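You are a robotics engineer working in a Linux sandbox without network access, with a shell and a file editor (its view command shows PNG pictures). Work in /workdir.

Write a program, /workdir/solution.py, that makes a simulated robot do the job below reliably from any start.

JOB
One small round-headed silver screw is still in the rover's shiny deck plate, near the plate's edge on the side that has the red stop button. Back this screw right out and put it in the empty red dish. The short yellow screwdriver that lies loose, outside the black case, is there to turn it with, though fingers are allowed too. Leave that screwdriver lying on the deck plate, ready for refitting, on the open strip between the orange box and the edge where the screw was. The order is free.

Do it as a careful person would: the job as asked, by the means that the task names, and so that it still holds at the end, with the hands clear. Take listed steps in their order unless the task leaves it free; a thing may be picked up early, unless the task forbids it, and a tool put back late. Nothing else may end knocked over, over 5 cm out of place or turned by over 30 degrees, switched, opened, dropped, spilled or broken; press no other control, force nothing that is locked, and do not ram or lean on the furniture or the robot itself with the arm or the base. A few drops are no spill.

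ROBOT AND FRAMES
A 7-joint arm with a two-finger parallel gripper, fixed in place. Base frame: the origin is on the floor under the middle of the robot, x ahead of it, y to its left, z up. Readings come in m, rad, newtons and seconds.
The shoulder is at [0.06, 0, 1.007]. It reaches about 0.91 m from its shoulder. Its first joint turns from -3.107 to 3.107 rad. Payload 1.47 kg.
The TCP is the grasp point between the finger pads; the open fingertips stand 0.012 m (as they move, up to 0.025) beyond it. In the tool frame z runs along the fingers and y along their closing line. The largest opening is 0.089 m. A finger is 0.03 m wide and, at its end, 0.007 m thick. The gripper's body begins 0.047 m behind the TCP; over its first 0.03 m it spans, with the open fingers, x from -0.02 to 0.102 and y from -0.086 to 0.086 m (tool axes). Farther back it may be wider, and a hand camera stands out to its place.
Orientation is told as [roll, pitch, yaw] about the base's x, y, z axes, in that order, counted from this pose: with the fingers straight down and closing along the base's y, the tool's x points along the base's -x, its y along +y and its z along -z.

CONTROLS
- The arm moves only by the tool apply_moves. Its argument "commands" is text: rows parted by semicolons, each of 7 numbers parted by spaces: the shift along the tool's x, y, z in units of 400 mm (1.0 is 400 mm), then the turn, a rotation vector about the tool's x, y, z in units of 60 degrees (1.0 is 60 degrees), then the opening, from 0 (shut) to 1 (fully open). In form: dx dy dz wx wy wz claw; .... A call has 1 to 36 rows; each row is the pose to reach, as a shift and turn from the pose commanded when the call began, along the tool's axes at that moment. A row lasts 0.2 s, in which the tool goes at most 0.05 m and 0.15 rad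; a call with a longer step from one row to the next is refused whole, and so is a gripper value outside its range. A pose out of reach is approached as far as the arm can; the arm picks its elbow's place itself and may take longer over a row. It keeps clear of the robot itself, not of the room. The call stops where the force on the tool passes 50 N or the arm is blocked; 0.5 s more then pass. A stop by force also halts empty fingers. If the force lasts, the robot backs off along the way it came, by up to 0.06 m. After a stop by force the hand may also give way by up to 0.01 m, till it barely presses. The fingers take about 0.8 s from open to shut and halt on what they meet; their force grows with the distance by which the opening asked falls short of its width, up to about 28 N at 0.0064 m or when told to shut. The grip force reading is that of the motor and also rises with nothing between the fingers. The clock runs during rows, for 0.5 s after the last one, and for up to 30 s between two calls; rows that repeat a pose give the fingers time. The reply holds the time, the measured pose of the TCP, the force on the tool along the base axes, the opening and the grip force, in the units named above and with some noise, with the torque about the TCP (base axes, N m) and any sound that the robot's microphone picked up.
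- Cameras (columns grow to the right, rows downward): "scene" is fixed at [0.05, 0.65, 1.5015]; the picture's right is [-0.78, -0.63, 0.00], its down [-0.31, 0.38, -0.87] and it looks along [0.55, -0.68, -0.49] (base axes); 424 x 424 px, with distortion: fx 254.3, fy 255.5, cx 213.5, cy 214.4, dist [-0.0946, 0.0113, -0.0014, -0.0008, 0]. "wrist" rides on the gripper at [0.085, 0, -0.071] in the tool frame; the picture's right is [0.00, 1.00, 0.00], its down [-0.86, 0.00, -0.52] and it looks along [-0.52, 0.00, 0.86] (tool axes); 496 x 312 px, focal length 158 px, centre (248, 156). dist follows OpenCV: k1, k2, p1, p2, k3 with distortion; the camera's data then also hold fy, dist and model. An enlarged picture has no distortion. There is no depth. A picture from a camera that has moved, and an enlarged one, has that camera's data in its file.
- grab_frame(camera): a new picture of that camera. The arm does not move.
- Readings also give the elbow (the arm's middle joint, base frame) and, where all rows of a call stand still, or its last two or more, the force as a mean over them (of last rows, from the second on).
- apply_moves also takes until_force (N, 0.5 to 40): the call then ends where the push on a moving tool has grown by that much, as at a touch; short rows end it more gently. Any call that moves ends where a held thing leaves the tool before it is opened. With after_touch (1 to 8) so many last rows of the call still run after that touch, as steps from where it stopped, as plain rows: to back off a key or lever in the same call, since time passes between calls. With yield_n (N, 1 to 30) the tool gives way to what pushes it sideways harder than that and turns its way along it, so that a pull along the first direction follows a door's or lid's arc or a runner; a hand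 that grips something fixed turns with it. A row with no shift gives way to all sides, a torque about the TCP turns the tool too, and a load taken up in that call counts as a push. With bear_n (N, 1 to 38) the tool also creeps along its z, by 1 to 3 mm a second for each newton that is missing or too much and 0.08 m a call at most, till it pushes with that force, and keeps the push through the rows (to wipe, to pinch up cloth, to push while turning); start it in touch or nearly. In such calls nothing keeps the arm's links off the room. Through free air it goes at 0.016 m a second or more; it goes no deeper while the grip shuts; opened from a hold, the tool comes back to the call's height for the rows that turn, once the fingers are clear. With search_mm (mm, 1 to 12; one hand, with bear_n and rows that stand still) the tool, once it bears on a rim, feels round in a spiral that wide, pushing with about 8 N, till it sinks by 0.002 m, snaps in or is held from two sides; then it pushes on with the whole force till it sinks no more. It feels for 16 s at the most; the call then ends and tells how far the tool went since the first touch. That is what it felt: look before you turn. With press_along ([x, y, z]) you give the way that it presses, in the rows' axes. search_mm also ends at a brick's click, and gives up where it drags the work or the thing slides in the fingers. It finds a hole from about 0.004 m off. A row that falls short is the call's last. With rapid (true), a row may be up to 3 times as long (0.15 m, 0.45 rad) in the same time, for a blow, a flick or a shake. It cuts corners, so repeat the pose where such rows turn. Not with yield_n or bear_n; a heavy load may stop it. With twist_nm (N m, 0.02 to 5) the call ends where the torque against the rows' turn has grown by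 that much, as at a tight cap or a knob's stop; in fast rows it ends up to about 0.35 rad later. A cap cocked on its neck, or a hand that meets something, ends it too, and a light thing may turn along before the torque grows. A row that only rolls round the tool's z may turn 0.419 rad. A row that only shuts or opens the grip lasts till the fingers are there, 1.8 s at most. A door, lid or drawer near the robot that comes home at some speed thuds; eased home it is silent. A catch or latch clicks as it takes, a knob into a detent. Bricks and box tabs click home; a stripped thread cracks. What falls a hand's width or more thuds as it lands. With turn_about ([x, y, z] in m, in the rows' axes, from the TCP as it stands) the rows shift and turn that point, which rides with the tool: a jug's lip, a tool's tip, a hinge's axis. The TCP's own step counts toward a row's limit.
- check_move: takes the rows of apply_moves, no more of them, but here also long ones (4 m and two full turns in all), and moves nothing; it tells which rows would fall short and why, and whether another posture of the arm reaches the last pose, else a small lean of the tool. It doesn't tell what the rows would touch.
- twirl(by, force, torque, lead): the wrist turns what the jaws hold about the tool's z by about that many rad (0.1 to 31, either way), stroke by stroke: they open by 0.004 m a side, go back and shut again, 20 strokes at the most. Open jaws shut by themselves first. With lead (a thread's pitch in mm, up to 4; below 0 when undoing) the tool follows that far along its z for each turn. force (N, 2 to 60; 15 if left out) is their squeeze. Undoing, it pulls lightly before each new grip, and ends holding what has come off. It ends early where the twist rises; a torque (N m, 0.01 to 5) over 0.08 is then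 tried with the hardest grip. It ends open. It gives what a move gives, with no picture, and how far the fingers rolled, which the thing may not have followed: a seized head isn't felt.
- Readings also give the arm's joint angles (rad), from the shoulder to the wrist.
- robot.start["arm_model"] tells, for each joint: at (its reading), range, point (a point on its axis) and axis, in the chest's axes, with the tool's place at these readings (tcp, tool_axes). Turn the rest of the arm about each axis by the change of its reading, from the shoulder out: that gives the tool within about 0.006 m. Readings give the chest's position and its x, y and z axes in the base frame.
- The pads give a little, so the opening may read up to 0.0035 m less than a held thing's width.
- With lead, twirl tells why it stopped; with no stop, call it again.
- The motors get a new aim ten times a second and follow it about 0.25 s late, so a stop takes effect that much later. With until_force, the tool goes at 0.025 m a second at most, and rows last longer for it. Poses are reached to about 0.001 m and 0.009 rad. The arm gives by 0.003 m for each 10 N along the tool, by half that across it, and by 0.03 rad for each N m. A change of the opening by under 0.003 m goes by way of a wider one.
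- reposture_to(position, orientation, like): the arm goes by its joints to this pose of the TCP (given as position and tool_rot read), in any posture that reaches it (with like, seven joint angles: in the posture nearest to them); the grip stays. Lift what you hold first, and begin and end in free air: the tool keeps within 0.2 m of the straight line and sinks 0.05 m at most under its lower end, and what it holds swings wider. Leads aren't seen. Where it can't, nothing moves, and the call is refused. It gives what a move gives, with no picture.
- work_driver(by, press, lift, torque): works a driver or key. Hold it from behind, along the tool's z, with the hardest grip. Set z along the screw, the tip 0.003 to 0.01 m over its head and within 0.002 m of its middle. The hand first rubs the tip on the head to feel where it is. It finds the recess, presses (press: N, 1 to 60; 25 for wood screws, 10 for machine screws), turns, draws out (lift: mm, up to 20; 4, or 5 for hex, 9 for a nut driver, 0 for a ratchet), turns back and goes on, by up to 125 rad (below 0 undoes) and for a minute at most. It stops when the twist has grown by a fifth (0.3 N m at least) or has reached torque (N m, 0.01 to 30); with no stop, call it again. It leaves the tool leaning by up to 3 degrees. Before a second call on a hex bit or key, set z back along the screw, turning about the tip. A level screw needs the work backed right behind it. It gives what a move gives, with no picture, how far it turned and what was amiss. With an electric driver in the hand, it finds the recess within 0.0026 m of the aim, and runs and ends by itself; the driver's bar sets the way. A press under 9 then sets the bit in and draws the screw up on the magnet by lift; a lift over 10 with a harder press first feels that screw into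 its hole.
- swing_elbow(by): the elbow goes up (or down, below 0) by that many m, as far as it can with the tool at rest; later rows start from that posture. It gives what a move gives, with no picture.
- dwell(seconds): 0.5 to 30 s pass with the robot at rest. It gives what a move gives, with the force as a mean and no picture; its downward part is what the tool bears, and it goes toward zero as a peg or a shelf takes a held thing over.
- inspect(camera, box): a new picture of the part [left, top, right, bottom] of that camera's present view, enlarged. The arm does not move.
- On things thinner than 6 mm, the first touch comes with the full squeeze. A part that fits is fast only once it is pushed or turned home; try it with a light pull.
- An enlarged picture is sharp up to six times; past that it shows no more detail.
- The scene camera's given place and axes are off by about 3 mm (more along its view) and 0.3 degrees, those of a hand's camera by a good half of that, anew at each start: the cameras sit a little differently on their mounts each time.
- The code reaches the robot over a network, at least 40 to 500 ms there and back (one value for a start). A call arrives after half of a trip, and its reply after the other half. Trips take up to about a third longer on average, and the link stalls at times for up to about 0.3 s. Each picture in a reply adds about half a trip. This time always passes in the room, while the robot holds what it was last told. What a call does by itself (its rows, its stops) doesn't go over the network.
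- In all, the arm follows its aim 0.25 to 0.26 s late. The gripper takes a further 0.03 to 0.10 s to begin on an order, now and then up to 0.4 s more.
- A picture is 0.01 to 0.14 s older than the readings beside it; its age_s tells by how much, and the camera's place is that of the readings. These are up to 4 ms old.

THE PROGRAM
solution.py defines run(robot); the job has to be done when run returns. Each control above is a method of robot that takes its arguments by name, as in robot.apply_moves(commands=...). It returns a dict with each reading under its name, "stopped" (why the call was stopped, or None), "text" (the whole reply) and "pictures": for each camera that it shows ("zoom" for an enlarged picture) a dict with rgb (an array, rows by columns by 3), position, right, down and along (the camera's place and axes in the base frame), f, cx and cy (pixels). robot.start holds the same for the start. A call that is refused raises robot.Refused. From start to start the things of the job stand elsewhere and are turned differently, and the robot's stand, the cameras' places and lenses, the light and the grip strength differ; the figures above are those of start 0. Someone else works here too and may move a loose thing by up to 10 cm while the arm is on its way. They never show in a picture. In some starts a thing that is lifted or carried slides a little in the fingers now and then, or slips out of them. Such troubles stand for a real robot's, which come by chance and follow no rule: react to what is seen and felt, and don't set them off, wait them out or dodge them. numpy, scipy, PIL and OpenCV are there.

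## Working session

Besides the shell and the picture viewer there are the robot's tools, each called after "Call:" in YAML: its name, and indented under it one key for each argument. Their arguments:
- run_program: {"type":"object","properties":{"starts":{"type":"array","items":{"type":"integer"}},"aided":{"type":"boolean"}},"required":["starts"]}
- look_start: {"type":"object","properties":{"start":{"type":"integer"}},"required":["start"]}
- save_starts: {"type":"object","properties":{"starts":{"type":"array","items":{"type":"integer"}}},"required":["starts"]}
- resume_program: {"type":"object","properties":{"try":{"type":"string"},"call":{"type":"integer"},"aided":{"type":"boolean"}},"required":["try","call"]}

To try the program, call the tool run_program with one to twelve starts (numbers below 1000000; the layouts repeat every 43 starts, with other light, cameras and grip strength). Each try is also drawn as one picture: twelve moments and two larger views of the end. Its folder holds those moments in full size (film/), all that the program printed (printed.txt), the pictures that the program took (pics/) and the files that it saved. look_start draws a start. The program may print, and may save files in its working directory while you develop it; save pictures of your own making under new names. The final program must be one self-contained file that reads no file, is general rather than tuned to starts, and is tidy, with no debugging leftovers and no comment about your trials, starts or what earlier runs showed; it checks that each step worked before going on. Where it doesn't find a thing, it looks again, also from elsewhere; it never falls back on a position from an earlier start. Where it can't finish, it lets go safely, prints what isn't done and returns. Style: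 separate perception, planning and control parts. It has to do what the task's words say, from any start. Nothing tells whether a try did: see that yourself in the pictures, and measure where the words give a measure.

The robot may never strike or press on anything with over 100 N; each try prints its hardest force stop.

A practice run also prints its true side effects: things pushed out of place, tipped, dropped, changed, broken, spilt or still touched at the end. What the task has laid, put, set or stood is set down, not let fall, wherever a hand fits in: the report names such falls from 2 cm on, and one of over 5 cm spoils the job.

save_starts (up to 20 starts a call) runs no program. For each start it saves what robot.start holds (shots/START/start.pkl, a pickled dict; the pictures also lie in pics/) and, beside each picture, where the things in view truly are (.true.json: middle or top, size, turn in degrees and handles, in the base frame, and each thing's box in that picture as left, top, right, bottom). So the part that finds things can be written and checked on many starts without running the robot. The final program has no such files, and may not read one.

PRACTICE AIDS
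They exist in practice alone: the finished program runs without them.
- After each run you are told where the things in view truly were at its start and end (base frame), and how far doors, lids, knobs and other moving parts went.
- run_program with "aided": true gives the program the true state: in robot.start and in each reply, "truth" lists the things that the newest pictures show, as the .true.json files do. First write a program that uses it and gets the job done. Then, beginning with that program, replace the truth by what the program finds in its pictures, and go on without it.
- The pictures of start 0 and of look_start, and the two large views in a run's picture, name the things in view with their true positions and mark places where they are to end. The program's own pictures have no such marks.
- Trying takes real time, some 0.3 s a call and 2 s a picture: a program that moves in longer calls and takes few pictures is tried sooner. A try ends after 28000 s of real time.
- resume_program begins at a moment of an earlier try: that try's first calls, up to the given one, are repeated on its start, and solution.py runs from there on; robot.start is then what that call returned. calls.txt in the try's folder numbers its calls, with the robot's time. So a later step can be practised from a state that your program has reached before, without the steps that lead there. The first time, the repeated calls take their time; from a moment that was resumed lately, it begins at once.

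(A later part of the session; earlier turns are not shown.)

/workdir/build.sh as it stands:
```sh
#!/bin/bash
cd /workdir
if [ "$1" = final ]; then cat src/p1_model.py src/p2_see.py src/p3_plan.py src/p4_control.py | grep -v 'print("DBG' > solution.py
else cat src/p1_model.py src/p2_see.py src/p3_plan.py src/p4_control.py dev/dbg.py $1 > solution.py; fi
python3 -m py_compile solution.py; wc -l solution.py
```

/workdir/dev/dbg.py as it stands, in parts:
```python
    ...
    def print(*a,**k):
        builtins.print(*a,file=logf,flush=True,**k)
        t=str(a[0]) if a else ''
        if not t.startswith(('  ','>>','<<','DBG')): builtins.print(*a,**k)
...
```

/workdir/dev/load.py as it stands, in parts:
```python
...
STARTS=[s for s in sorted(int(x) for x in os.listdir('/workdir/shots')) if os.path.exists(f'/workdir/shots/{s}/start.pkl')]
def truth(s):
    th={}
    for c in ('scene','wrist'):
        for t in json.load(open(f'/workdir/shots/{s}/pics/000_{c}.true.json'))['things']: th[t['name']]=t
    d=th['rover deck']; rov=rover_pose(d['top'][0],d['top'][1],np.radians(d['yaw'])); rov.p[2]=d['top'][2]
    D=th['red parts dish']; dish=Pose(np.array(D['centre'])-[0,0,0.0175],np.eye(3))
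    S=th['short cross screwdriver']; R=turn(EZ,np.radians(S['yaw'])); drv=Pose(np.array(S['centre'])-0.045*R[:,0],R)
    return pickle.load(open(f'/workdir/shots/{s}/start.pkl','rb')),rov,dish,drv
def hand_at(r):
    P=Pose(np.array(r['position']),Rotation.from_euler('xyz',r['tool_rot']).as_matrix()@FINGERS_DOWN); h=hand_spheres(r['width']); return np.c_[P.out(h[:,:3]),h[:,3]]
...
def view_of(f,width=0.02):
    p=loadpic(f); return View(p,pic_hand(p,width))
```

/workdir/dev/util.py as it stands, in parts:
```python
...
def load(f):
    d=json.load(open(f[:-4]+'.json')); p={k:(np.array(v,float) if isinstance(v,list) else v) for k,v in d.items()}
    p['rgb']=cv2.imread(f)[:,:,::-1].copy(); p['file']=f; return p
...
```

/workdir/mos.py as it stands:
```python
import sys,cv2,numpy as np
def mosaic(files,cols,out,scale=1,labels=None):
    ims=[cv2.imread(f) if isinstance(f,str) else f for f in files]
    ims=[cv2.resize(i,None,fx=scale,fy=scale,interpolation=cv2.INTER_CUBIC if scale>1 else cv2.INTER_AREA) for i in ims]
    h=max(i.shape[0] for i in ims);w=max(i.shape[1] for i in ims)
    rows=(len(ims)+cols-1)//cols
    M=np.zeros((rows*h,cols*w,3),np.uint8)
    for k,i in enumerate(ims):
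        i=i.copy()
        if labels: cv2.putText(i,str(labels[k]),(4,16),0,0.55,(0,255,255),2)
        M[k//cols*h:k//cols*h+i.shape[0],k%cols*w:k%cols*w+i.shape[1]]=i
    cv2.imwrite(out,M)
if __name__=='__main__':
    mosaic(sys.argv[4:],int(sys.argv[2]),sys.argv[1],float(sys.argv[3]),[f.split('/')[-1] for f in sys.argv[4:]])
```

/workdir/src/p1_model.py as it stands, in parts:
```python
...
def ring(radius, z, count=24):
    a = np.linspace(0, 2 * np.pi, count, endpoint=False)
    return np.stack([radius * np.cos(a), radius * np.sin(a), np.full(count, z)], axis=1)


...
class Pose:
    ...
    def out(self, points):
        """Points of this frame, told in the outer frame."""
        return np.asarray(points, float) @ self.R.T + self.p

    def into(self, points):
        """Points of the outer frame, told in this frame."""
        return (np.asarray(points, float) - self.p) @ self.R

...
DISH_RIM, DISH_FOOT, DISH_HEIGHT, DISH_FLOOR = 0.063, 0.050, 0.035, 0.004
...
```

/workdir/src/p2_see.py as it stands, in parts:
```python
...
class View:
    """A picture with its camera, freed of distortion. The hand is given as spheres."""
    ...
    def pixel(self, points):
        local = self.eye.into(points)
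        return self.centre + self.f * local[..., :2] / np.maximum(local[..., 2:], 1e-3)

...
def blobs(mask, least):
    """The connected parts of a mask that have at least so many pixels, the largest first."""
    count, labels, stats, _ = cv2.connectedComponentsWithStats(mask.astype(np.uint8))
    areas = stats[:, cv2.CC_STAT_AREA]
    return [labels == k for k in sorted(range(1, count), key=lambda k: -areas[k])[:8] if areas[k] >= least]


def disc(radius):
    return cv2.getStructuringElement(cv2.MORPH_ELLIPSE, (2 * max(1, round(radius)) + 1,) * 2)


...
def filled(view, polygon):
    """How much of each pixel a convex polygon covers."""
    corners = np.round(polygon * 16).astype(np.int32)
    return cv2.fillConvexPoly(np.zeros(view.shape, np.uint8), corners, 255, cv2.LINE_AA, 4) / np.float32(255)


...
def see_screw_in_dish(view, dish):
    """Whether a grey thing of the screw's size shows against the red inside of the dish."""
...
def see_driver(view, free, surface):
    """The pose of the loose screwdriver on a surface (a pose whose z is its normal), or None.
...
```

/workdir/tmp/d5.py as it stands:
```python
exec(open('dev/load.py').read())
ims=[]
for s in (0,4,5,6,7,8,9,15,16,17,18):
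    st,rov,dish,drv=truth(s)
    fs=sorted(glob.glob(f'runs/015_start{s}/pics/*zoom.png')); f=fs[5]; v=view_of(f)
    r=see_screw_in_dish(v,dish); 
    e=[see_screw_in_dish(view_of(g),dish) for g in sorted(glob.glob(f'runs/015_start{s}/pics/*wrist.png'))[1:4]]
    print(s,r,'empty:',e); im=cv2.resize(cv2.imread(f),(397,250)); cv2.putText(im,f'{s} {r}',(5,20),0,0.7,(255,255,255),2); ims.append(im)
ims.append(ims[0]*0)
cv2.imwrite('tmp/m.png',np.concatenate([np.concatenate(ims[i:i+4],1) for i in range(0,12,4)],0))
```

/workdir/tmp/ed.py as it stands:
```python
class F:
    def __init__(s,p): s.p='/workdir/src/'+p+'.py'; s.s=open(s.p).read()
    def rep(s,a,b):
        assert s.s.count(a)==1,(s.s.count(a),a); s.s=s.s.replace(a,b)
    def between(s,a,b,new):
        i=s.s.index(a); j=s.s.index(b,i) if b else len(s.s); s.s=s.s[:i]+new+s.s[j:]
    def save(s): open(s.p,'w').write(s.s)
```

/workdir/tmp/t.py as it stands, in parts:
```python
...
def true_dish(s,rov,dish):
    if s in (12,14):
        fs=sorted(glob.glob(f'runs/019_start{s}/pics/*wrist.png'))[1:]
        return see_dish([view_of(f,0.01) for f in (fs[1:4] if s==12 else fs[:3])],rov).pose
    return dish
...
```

View /workdir/tmp/m.png

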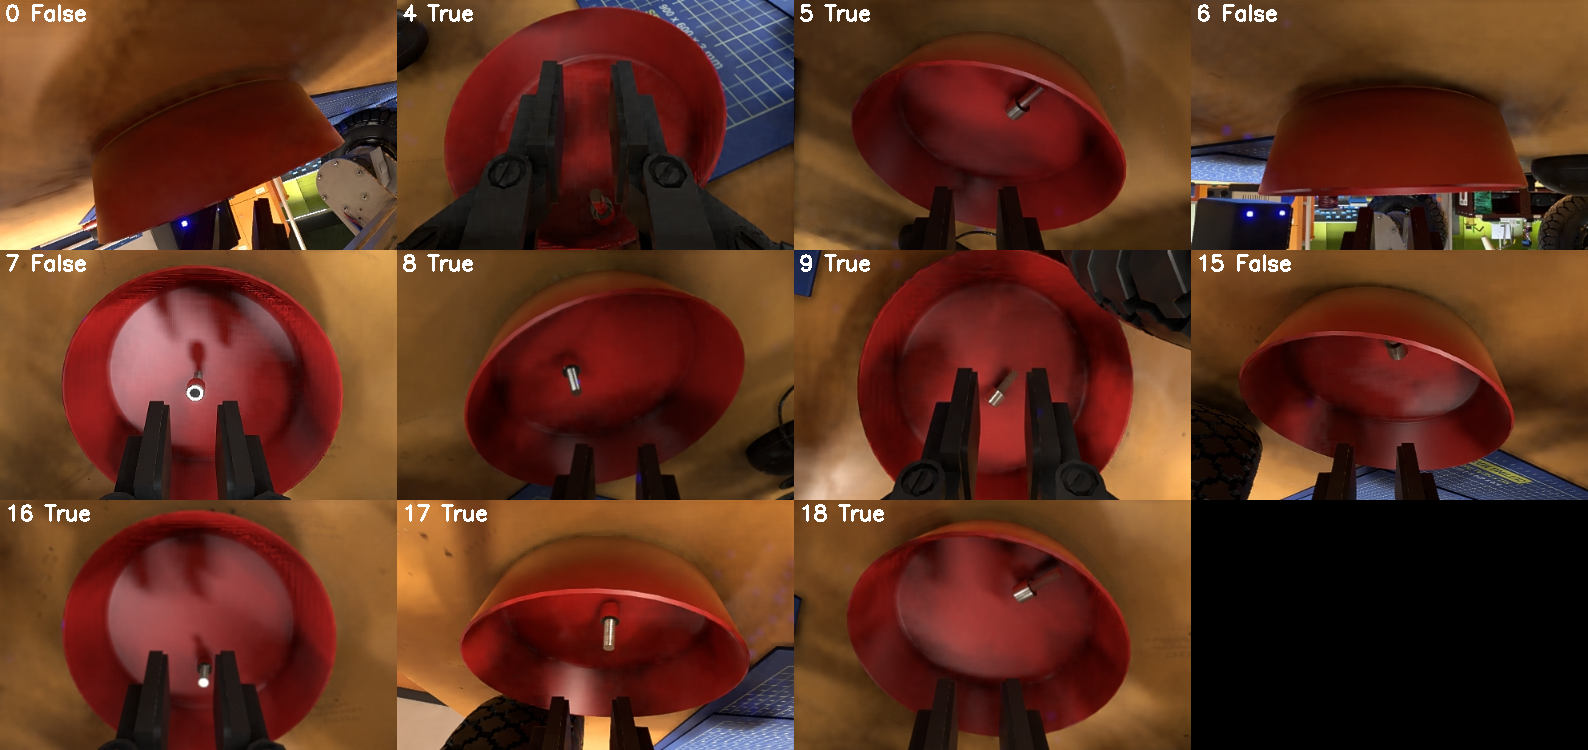

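```bash
cd /workdir && cat > tmp/e.py <<'E'
exec(open('/workdir/tmp/ed.py').read())
f=F('p2_see')
f.between('def see_screw_in_dish(','def see_driver(','''def see_screw_in_dish(view, dish):
    """Whether a small, sharply outlined grey thing shows against the red inside of the dish."""
    rim = np.clip(view.pixel(dish.out(ring(DISH_RIM - 0.006, DISH_HEIGHT))), -2000, 2000).astype(np.float32)
    inside = (filled(view, cv2.convexHull(rim)) > 0.5) & view.open
    scale = view.f / max(view.eye.into(dish.p)[2], 0.05)
    greyness = cv2.GaussianBlur(view.rgb[..., 1] / (view.rgb[..., 0] + 0.05), (0, 0), 0.0005 * scale)
    standing_out = cv2.morphologyEx(greyness, cv2.MORPH_TOPHAT, disc(0.006 * scale)) > 0.25
    for blob in blobs(inside & standing_out, 8e-6 * scale ** 2):
        around = cv2.dilate(blob.astype(np.uint8), disc(0.004 * scale)).astype(bool) & ~blob
        if blob.sum() < 300e-6 * scale ** 2 and (np.abs(view.hue[around]) < 14).mean() > 0.7:
            return True
    return False


''')
f.save()
E
python3 tmp/e.py; timeout 200 python3 tmp/d5.py
```

```text
0 False empty: [False, False, True]
4 True empty: [False, False, False]
5 True empty: [True, True, True]
6 True empty: [False, False, True]
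7 True empty: [False, False, True]
8 True empty: [False, True, True]
9 True empty: [False, True, True]
15 False empty: [True, True, True]
16 True empty: [False, True, True]
17 True empty: [False, False, True]
18 True empty: [True, True, True]
```

```bash
cd /workdir && cat > tmp/e.py <<'E'
exec(open('/workdir/tmp/ed.py').read())
f=F('p2_see')
f.rep('''    rim = np.clip(view.pixel(dish.out(ring(DISH_RIM - 0.006''','''    if dish.into(view.eye.p)[2] < DISH_HEIGHT + 0.015:
        return False
    rim = np.clip(view.pixel(dish.out(ring(DISH_RIM - 0.006''')
f.save()
E
python3 tmp/e.py; cat > tmp/d6.py <<'E'
exec(open('dev/load.py').read())
exec(open('tmp/t.py').read().split('for s in map')[0].split('\n',1)[1])
for s in (10,14):
    st,rov,dish,drv=truth(s); dish=true_dish(s,rov,dish)
    print(s,[see_screw_in_dish(view_of(g),dish) for g in sorted(glob.glob(f'runs/01[69]_start{s}/pics/*wrist.png'))[1:]])
for s in STARTS:
    st,rov,dish,drv=truth(s); print(s,see_screw_in_dish(View(st['pictures']['wrist'],hand_at(st)),dish),end='; ')
E
timeout 200 python3 tmp/d6.py; ./build.sh
```

```text
10 [False, False, False, False, True, False, False, False, False]
14 [False, False, False, False, False, False]
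0 False; 1 False; 2 True; 3 True; 4 False; 5 False; 6 False; 7 False; 8 False; 9 False; 10 False; 11 False; 12 False; 14 False; 15 False; 16 False; 17 False; 18 False; 19 False; 1751 solution.py
```

Call:
run_program:
  starts: [0,3,8,2]
  aided: true

```text
start 0: the program ran to its end; ended at 268 s after 128 calls; force stops 0; side effects: none; picture: runs/020_start0/film.png
truly, at the start (base frame, m): red parts dish middle [0.649, -0.035, 0.77], turned 149.0 degrees; short cross screwdriver middle [0.519, 0.086, 0.76], turned -73.0 degrees; rover deck top [0.716, 0.03, 1.068], turned -90.0 degrees
truly, at the end (base frame, m): deck screw middle [0.648, -0.007, 0.761], turned -10.0 degrees; red parts dish middle [0.649, -0.035, 0.77], turned 149.0 degrees; short cross screwdriver middle [0.696, 0.064, 1.078], turned 89.0 degrees; rover deck top [0.716, 0.031, 1.068], turned -90.0 degrees; helix antenna middle [0.745, 0.082, 1.324], turned -90.0 degrees; red stop button middle [0.701, -0.072, 1.138], slid to 0.0 (shut 0.0, open 0.006); camera wing knob middle [0.831, 0.171, 1.236], turned to -0.0 degrees (shut -90.0, open 0.0); black cable loop middle [0.872, 0.063, 1.184], slid to -0.0 (shut 0.0, open 0.018); orange box lid middle [0.887, -0.016, 1.187], turned to 5.8 degrees (shut 6.0, open 118.0); camera head middle [0.871, 0.219, 1.228], turned to -0.0 degrees (shut 0.0, open 50.0); battery pack middle [0.9, -0.027, 1.107], turned -90.0 degrees; rover middle [0.823, 0.05, 1.053], turned -90.0 degrees; whip aerial middle [0.976, 0.144, 1.304], turned -90.0 degrees; helix antenna middle [1.02, 0.091, 1.337], turned -90.0 degrees; rear port wheel middle [0.469, -0.148, 0.878], turned to -4.0 degrees (shut 0.0, open 360.0)
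truly, parts that move: red stop button slides from 0 (shut) to 6 (open) mm: 0 at the start, 0 to 0 on the way, 0 at the end; orange box lid turns from 6 (shut) to 118 (open) degrees: 5.8 at the start, 5.8 to 5.8 on the way, 5.8 at the end; black cable loop slides from 0 (shut) to 18 (open) mm: -0 at the start, -0 to -0 on the way, -0 at the end; camera wing knob turns from -90 (shut) to 0 (open) degrees: -0 at the start, -0 to -0 on the way, -0 at the end; camera head turns from 0 (shut) to 50 (open) degrees: -0 at the start, -0 to -0 on the way, -0 at the end; rear port wheel turns from 0 (shut) to 360 (open) degrees: -4.2 at the start, -4.2 to -4 on the way, -4 at the end; battery isolator knob turns from 0 (shut) to 90 (open) degrees: 90 at the start, 90 to 90 on the way, 90 at the end; front port wheel turns from 0 (shut) to 360 (open) degrees: 1.6 at the start, 1.6 to 1.9 on the way, 1.9 at the end
trouble: it slipped out of the fingers

start 3: the program ran to its end; ended at 257 s after 141 calls; force stops 0; side effects: none; picture: runs/020_start3/film.png
truly, at the start (base frame, m): red parts dish middle [0.206, 0.599, 0.77], turned 157.0 degrees; short cross screwdriver middle [0.288, 0.3, 0.76], turned 0.0 degrees; rover deck top [0.369, 0.615, 1.068], turned 0.0 degrees; front port wheel middle [0.079, 0.419, 0.878], turned to 1.6 degrees (shut 0.0, open 360.0); helix antenna middle [0.318, 0.644, 1.324], turned 0.0 degrees
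truly, at the end (base frame, m): deck screw middle [0.237, 0.567, 0.759], turned 138.0 degrees; red parts dish middle [0.206, 0.599, 0.77], turned 157.0 degrees; short cross screwdriver middle [0.337, 0.594, 1.078], turned 179.0 degrees; rover deck top [0.368, 0.615, 1.068], turned 0.0 degrees; helix antenna middle [0.317, 0.644, 1.324], turned 0.0 degrees; red stop button middle [0.47, 0.6, 1.138], slid to 0.0 (shut 0.0, open 0.006); camera wing knob middle [0.229, 0.73, 1.236], turned to -0.0 degrees (shut -90.0, open 0.0); camera head middle [0.181, 0.771, 1.228], turned to -0.0 degrees (shut 0.0, open 50.0); orange box lid middle [0.416, 0.786, 1.187], turned to 5.8 degrees (shut 6.0, open 118.0); battery pack middle [0.426, 0.798, 1.107], turned 0.0 degrees; rover middle [0.349, 0.722, 1.053], turned 0.0 degrees; whip aerial middle [0.256, 0.875, 1.304], turned 0.0 degrees; helix antenna middle [0.309, 0.919, 1.337], turned 0.0 degrees; front port wheel middle [0.079, 0.419, 0.878], turned to 1.9 degrees (shut 0.0, open 360.0)
truly, parts that move: front port wheel turns from 0 (shut) to 360 (open) degrees: 1.6 at the start, 1.6 to 1.9 on the way, 1.9 at the end; red stop button slides from 0 (shut) to 6 (open) mm: 0 at the start, 0 to 0 on the way, 0 at the end; black cable loop slides from 0 (shut) to 18 (open) mm: -0 at the start, -0 to -0 on the way, -0 at the end; orange box lid turns from 6 (shut) to 118 (open) degrees: 5.8 at the start, 5.8 to 5.8 on the way, 5.8 at the end; camera head turns from 0 (shut) to 50 (open) degrees: -0 at the start, -0 to -0 on the way, -0 at the end; rear port wheel turns from 0 (shut) to 360 (open) degrees: -4 at the start, -4 to -3.7 on the way, -3.7 at the end; battery isolator knob turns from 0 (shut) to 90 (open) degrees: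 90 at the start, 90 to 90 on the way, 90 at the end; mouse scroll wheel turns from 0 (shut) to 360 (open) degrees: 0 at the start, 0 to 0 on the way, 0 at the end

start 8: the program ran to its end; ended at 237 s after 109 calls; force stops 0; side effects: none; picture: runs/020_start8/film.png
truly, at the start (base frame, m): red parts dish middle [0.581, 0.091, 0.767], turned -38.0 degrees; short cross screwdriver middle [0.407, 0.153, 0.76], turned 47.0 degrees; rover deck top [0.716, 0.031, 1.068], turned -90.0 degrees
truly, at the end (base frame, m): deck screw middle [0.545, 0.081, 0.758], turned 123.0 degrees; red parts dish middle [0.581, 0.091, 0.767], turned -38.0 degrees; short cross screwdriver middle [0.689, 0.068, 1.078], turned 90.0 degrees; rover deck top [0.716, 0.032, 1.068], turned -90.0 degrees; helix antenna middle [0.745, 0.083, 1.324], turned -90.0 degrees; red stop button middle [0.702, -0.07, 1.138], slid to 0.0 (shut 0.0, open 0.006); camera wing knob middle [0.831, 0.172, 1.236], turned to -0.0 degrees (shut -90.0, open 0.0); black cable loop middle [0.872, 0.065, 1.184], slid to -0.0 (shut 0.0, open 0.018); orange box lid middle [0.888, -0.015, 1.187], turned to 5.8 degrees (shut 6.0, open 118.0); camera head middle [0.871, 0.22, 1.228], turned to -0.0 degrees (shut 0.0, open 50.0); battery pack middle [0.9, -0.025, 1.108], turned -90.0 degrees; rover middle [0.823, 0.051, 1.053], turned -90.0 degrees; whip aerial middle [0.976, 0.145, 1.304], turned -90.0 degrees; rear port wheel middle [0.469, -0.147, 0.878], turned to -4.4 degrees (shut 0.0, open 360.0)
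truly, parts that move: red stop button slides from 0 (shut) to 6 (open) mm: 0 at the start, 0 to 0 on the way, 0 at the end; orange box lid turns from 6 (shut) to 118 (open) degrees: 5.8 at the start, 5.8 to 5.8 on the way, 5.8 at the end; black cable loop slides from 0 (shut) to 18 (open) mm: -0 at the start, -0 to -0 on the way, -0 at the end; camera wing knob turns from -90 (shut) to 0 (open) degrees: -0 at the start, -0 to -0 on the way, -0 at the end; rear port wheel turns from 0 (shut) to 360 (open) degrees: -4.7 at the start, -4.7 to -4.4 on the way, -4.4 at the end; camera head turns from 0 (shut) to 50 (open) degrees: -0 at the start, -0 to -0 on the way, -0 at the end; battery isolator knob turns from 0 (shut) to 90 (open) degrees: 90 at the start, 90 to 90 on the way, 90 at the end; front port wheel turns from 0 (shut) to 360 (open) degrees: 2.3 at the start, 2.3 to 2.7 on the way, 2.7 at the end

start 2: the program ran to its end; ended at 228 s after 123 calls; force stops 0; side effects: none; picture: runs/020_start2/film.png
truly, at the start (base frame, m): red parts dish middle [0.63, 0.217, 0.77], turned -42.0 degrees; short cross screwdriver middle [0.296, 0.096, 0.76], turned -68.0 degrees; rover deck top [0.617, 0.031, 1.068], turned -90.0 degrees; helix antenna middle [0.646, 0.082, 1.324], turned -90.0 degrees; red stop button middle [0.602, -0.071, 1.138], slid to 0.0 (shut 0.0, open 0.006); black cable loop middle [0.772, 0.063, 1.184], slid to -0.0 (shut 0.0, open 0.018); camera head middle [0.772, 0.219, 1.228], turned to -0.0 degrees (shut 0.0, open 50.0); orange box lid middle [0.788, -0.016, 1.187], turned to 5.8 degrees (shut 6.0, open 118.0); front port wheel middle [0.42, 0.32, 0.878], turned to 2.4 degrees (shut 0.0, open 360.0);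 rover middle [0.723, 0.05, 1.053], turned -90.0 degrees; battery pack middle [0.8, -0.026, 1.108], turned -90.0 degrees
truly, at the end (base frame, m): deck screw middle [0.607, 0.179, 0.761], turned -139.0 degrees; red parts dish middle [0.625, 0.213, 0.77], turned -39.0 degrees; short cross screwdriver middle [0.592, 0.068, 1.078], turned 90.0 degrees; rover deck top [0.617, 0.031, 1.068], turned -90.0 degrees; red stop button middle [0.602, -0.071, 1.138], slid to 0.0 (shut 0.0, open 0.006); helix antenna middle [0.646, 0.083, 1.324], turned -90.0 degrees; orange box lid middle [0.788, -0.016, 1.187], turned to 5.8 degrees (shut 6.0, open 118.0); camera wing knob middle [0.732, 0.171, 1.236], turned to -0.0 degrees (shut -90.0, open 0.0); battery pack middle [0.8, -0.026, 1.107], turned -90.0 degrees; rover middle [0.723, 0.051, 1.053], turned -90.0 degrees; battery isolator knob middle [0.759, -0.166, 1.027], turned to 90.0 degrees (shut 0.0, open 90.0); camera head middle [0.772, 0.219, 1.228], turned to -0.0 degrees (shut 0.0, open 50.0); rear port wheel middle [0.369, -0.147, 0.878], turned to -4.5 degrees (shut 0.0, open 360.0); whip aerial middle [0.877, 0.144, 1.304], turned -90.0 degrees; helix antenna middle [0.921, 0.092, 1.337], turned -90.0 degrees
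truly, parts that move: red stop button slides from 0 (shut) to 6 (open) mm: 0 at the start, 0 to 0 on the way, 0 at the end; black cable loop slides from 0 (shut) to 18 (open) mm: -0 at the start, -0 to -0 on the way, -0 at the end; camera head turns from 0 (shut) to 50 (open) degrees: -0 at the start, -0 to -0 on the way, -0 at the end; orange box lid turns from 6 (shut) to 118 (open) degrees: 5.8 at the start, 5.8 to 5.8 on the way, 5.8 at the end; front port wheel turns from 0 (shut) to 360 (open) degrees: 2.4 at the start, 2.4 to 2.6 on the way, 2.6 at the end; battery isolator knob turns from 0 (shut) to 90 (open) degrees: 90 at the start, 90 to 90 on the way, 90 at the end; rear port wheel turns from 0 (shut) to 360 (open) degrees: -4.6 at the start, -4.6 to -4.5 on the way, -4.5 at the end; mouse scroll wheel turns from 0 (shut) to 360 (open) degrees: -0 at the start, -0 to -0 on the way, -0 at the end
trouble: it was moved
```

```bash
cd /workdir && ls && wc -l src/*.py solution.py && ls runs | tail -8 && cat build.sh
```

```text
__pycache__
build.sh
dev
mos.py
pics
runs
shots
solution.py
src
src_v1
start0
summ.py
summ2.py
tmp
   216 src/p1_model.py
   388 src/p2_see.py
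   574 src/p3_plan.py
   512 src/p4_control.py
  1751 solution.py
  3441 total
017_start10
018_start10
019_start12
019_start14
020_start0
020_start2
020_start3
020_start8
#!/bin/bash
cd /workdir
if [ "$1" = final ]; then cat src/p1_model.py src/p2_see.py src/p3_plan.py src/p4_control.py | grep -v 'print("DBG' > solution.py
else cat src/p1_model.py src/p2_see.py src/p3_plan.py src/p4_control.py dev/dbg.py $1 > solution.py; fi
python3 -m py_compile solution.py; wc -l solution.py
```

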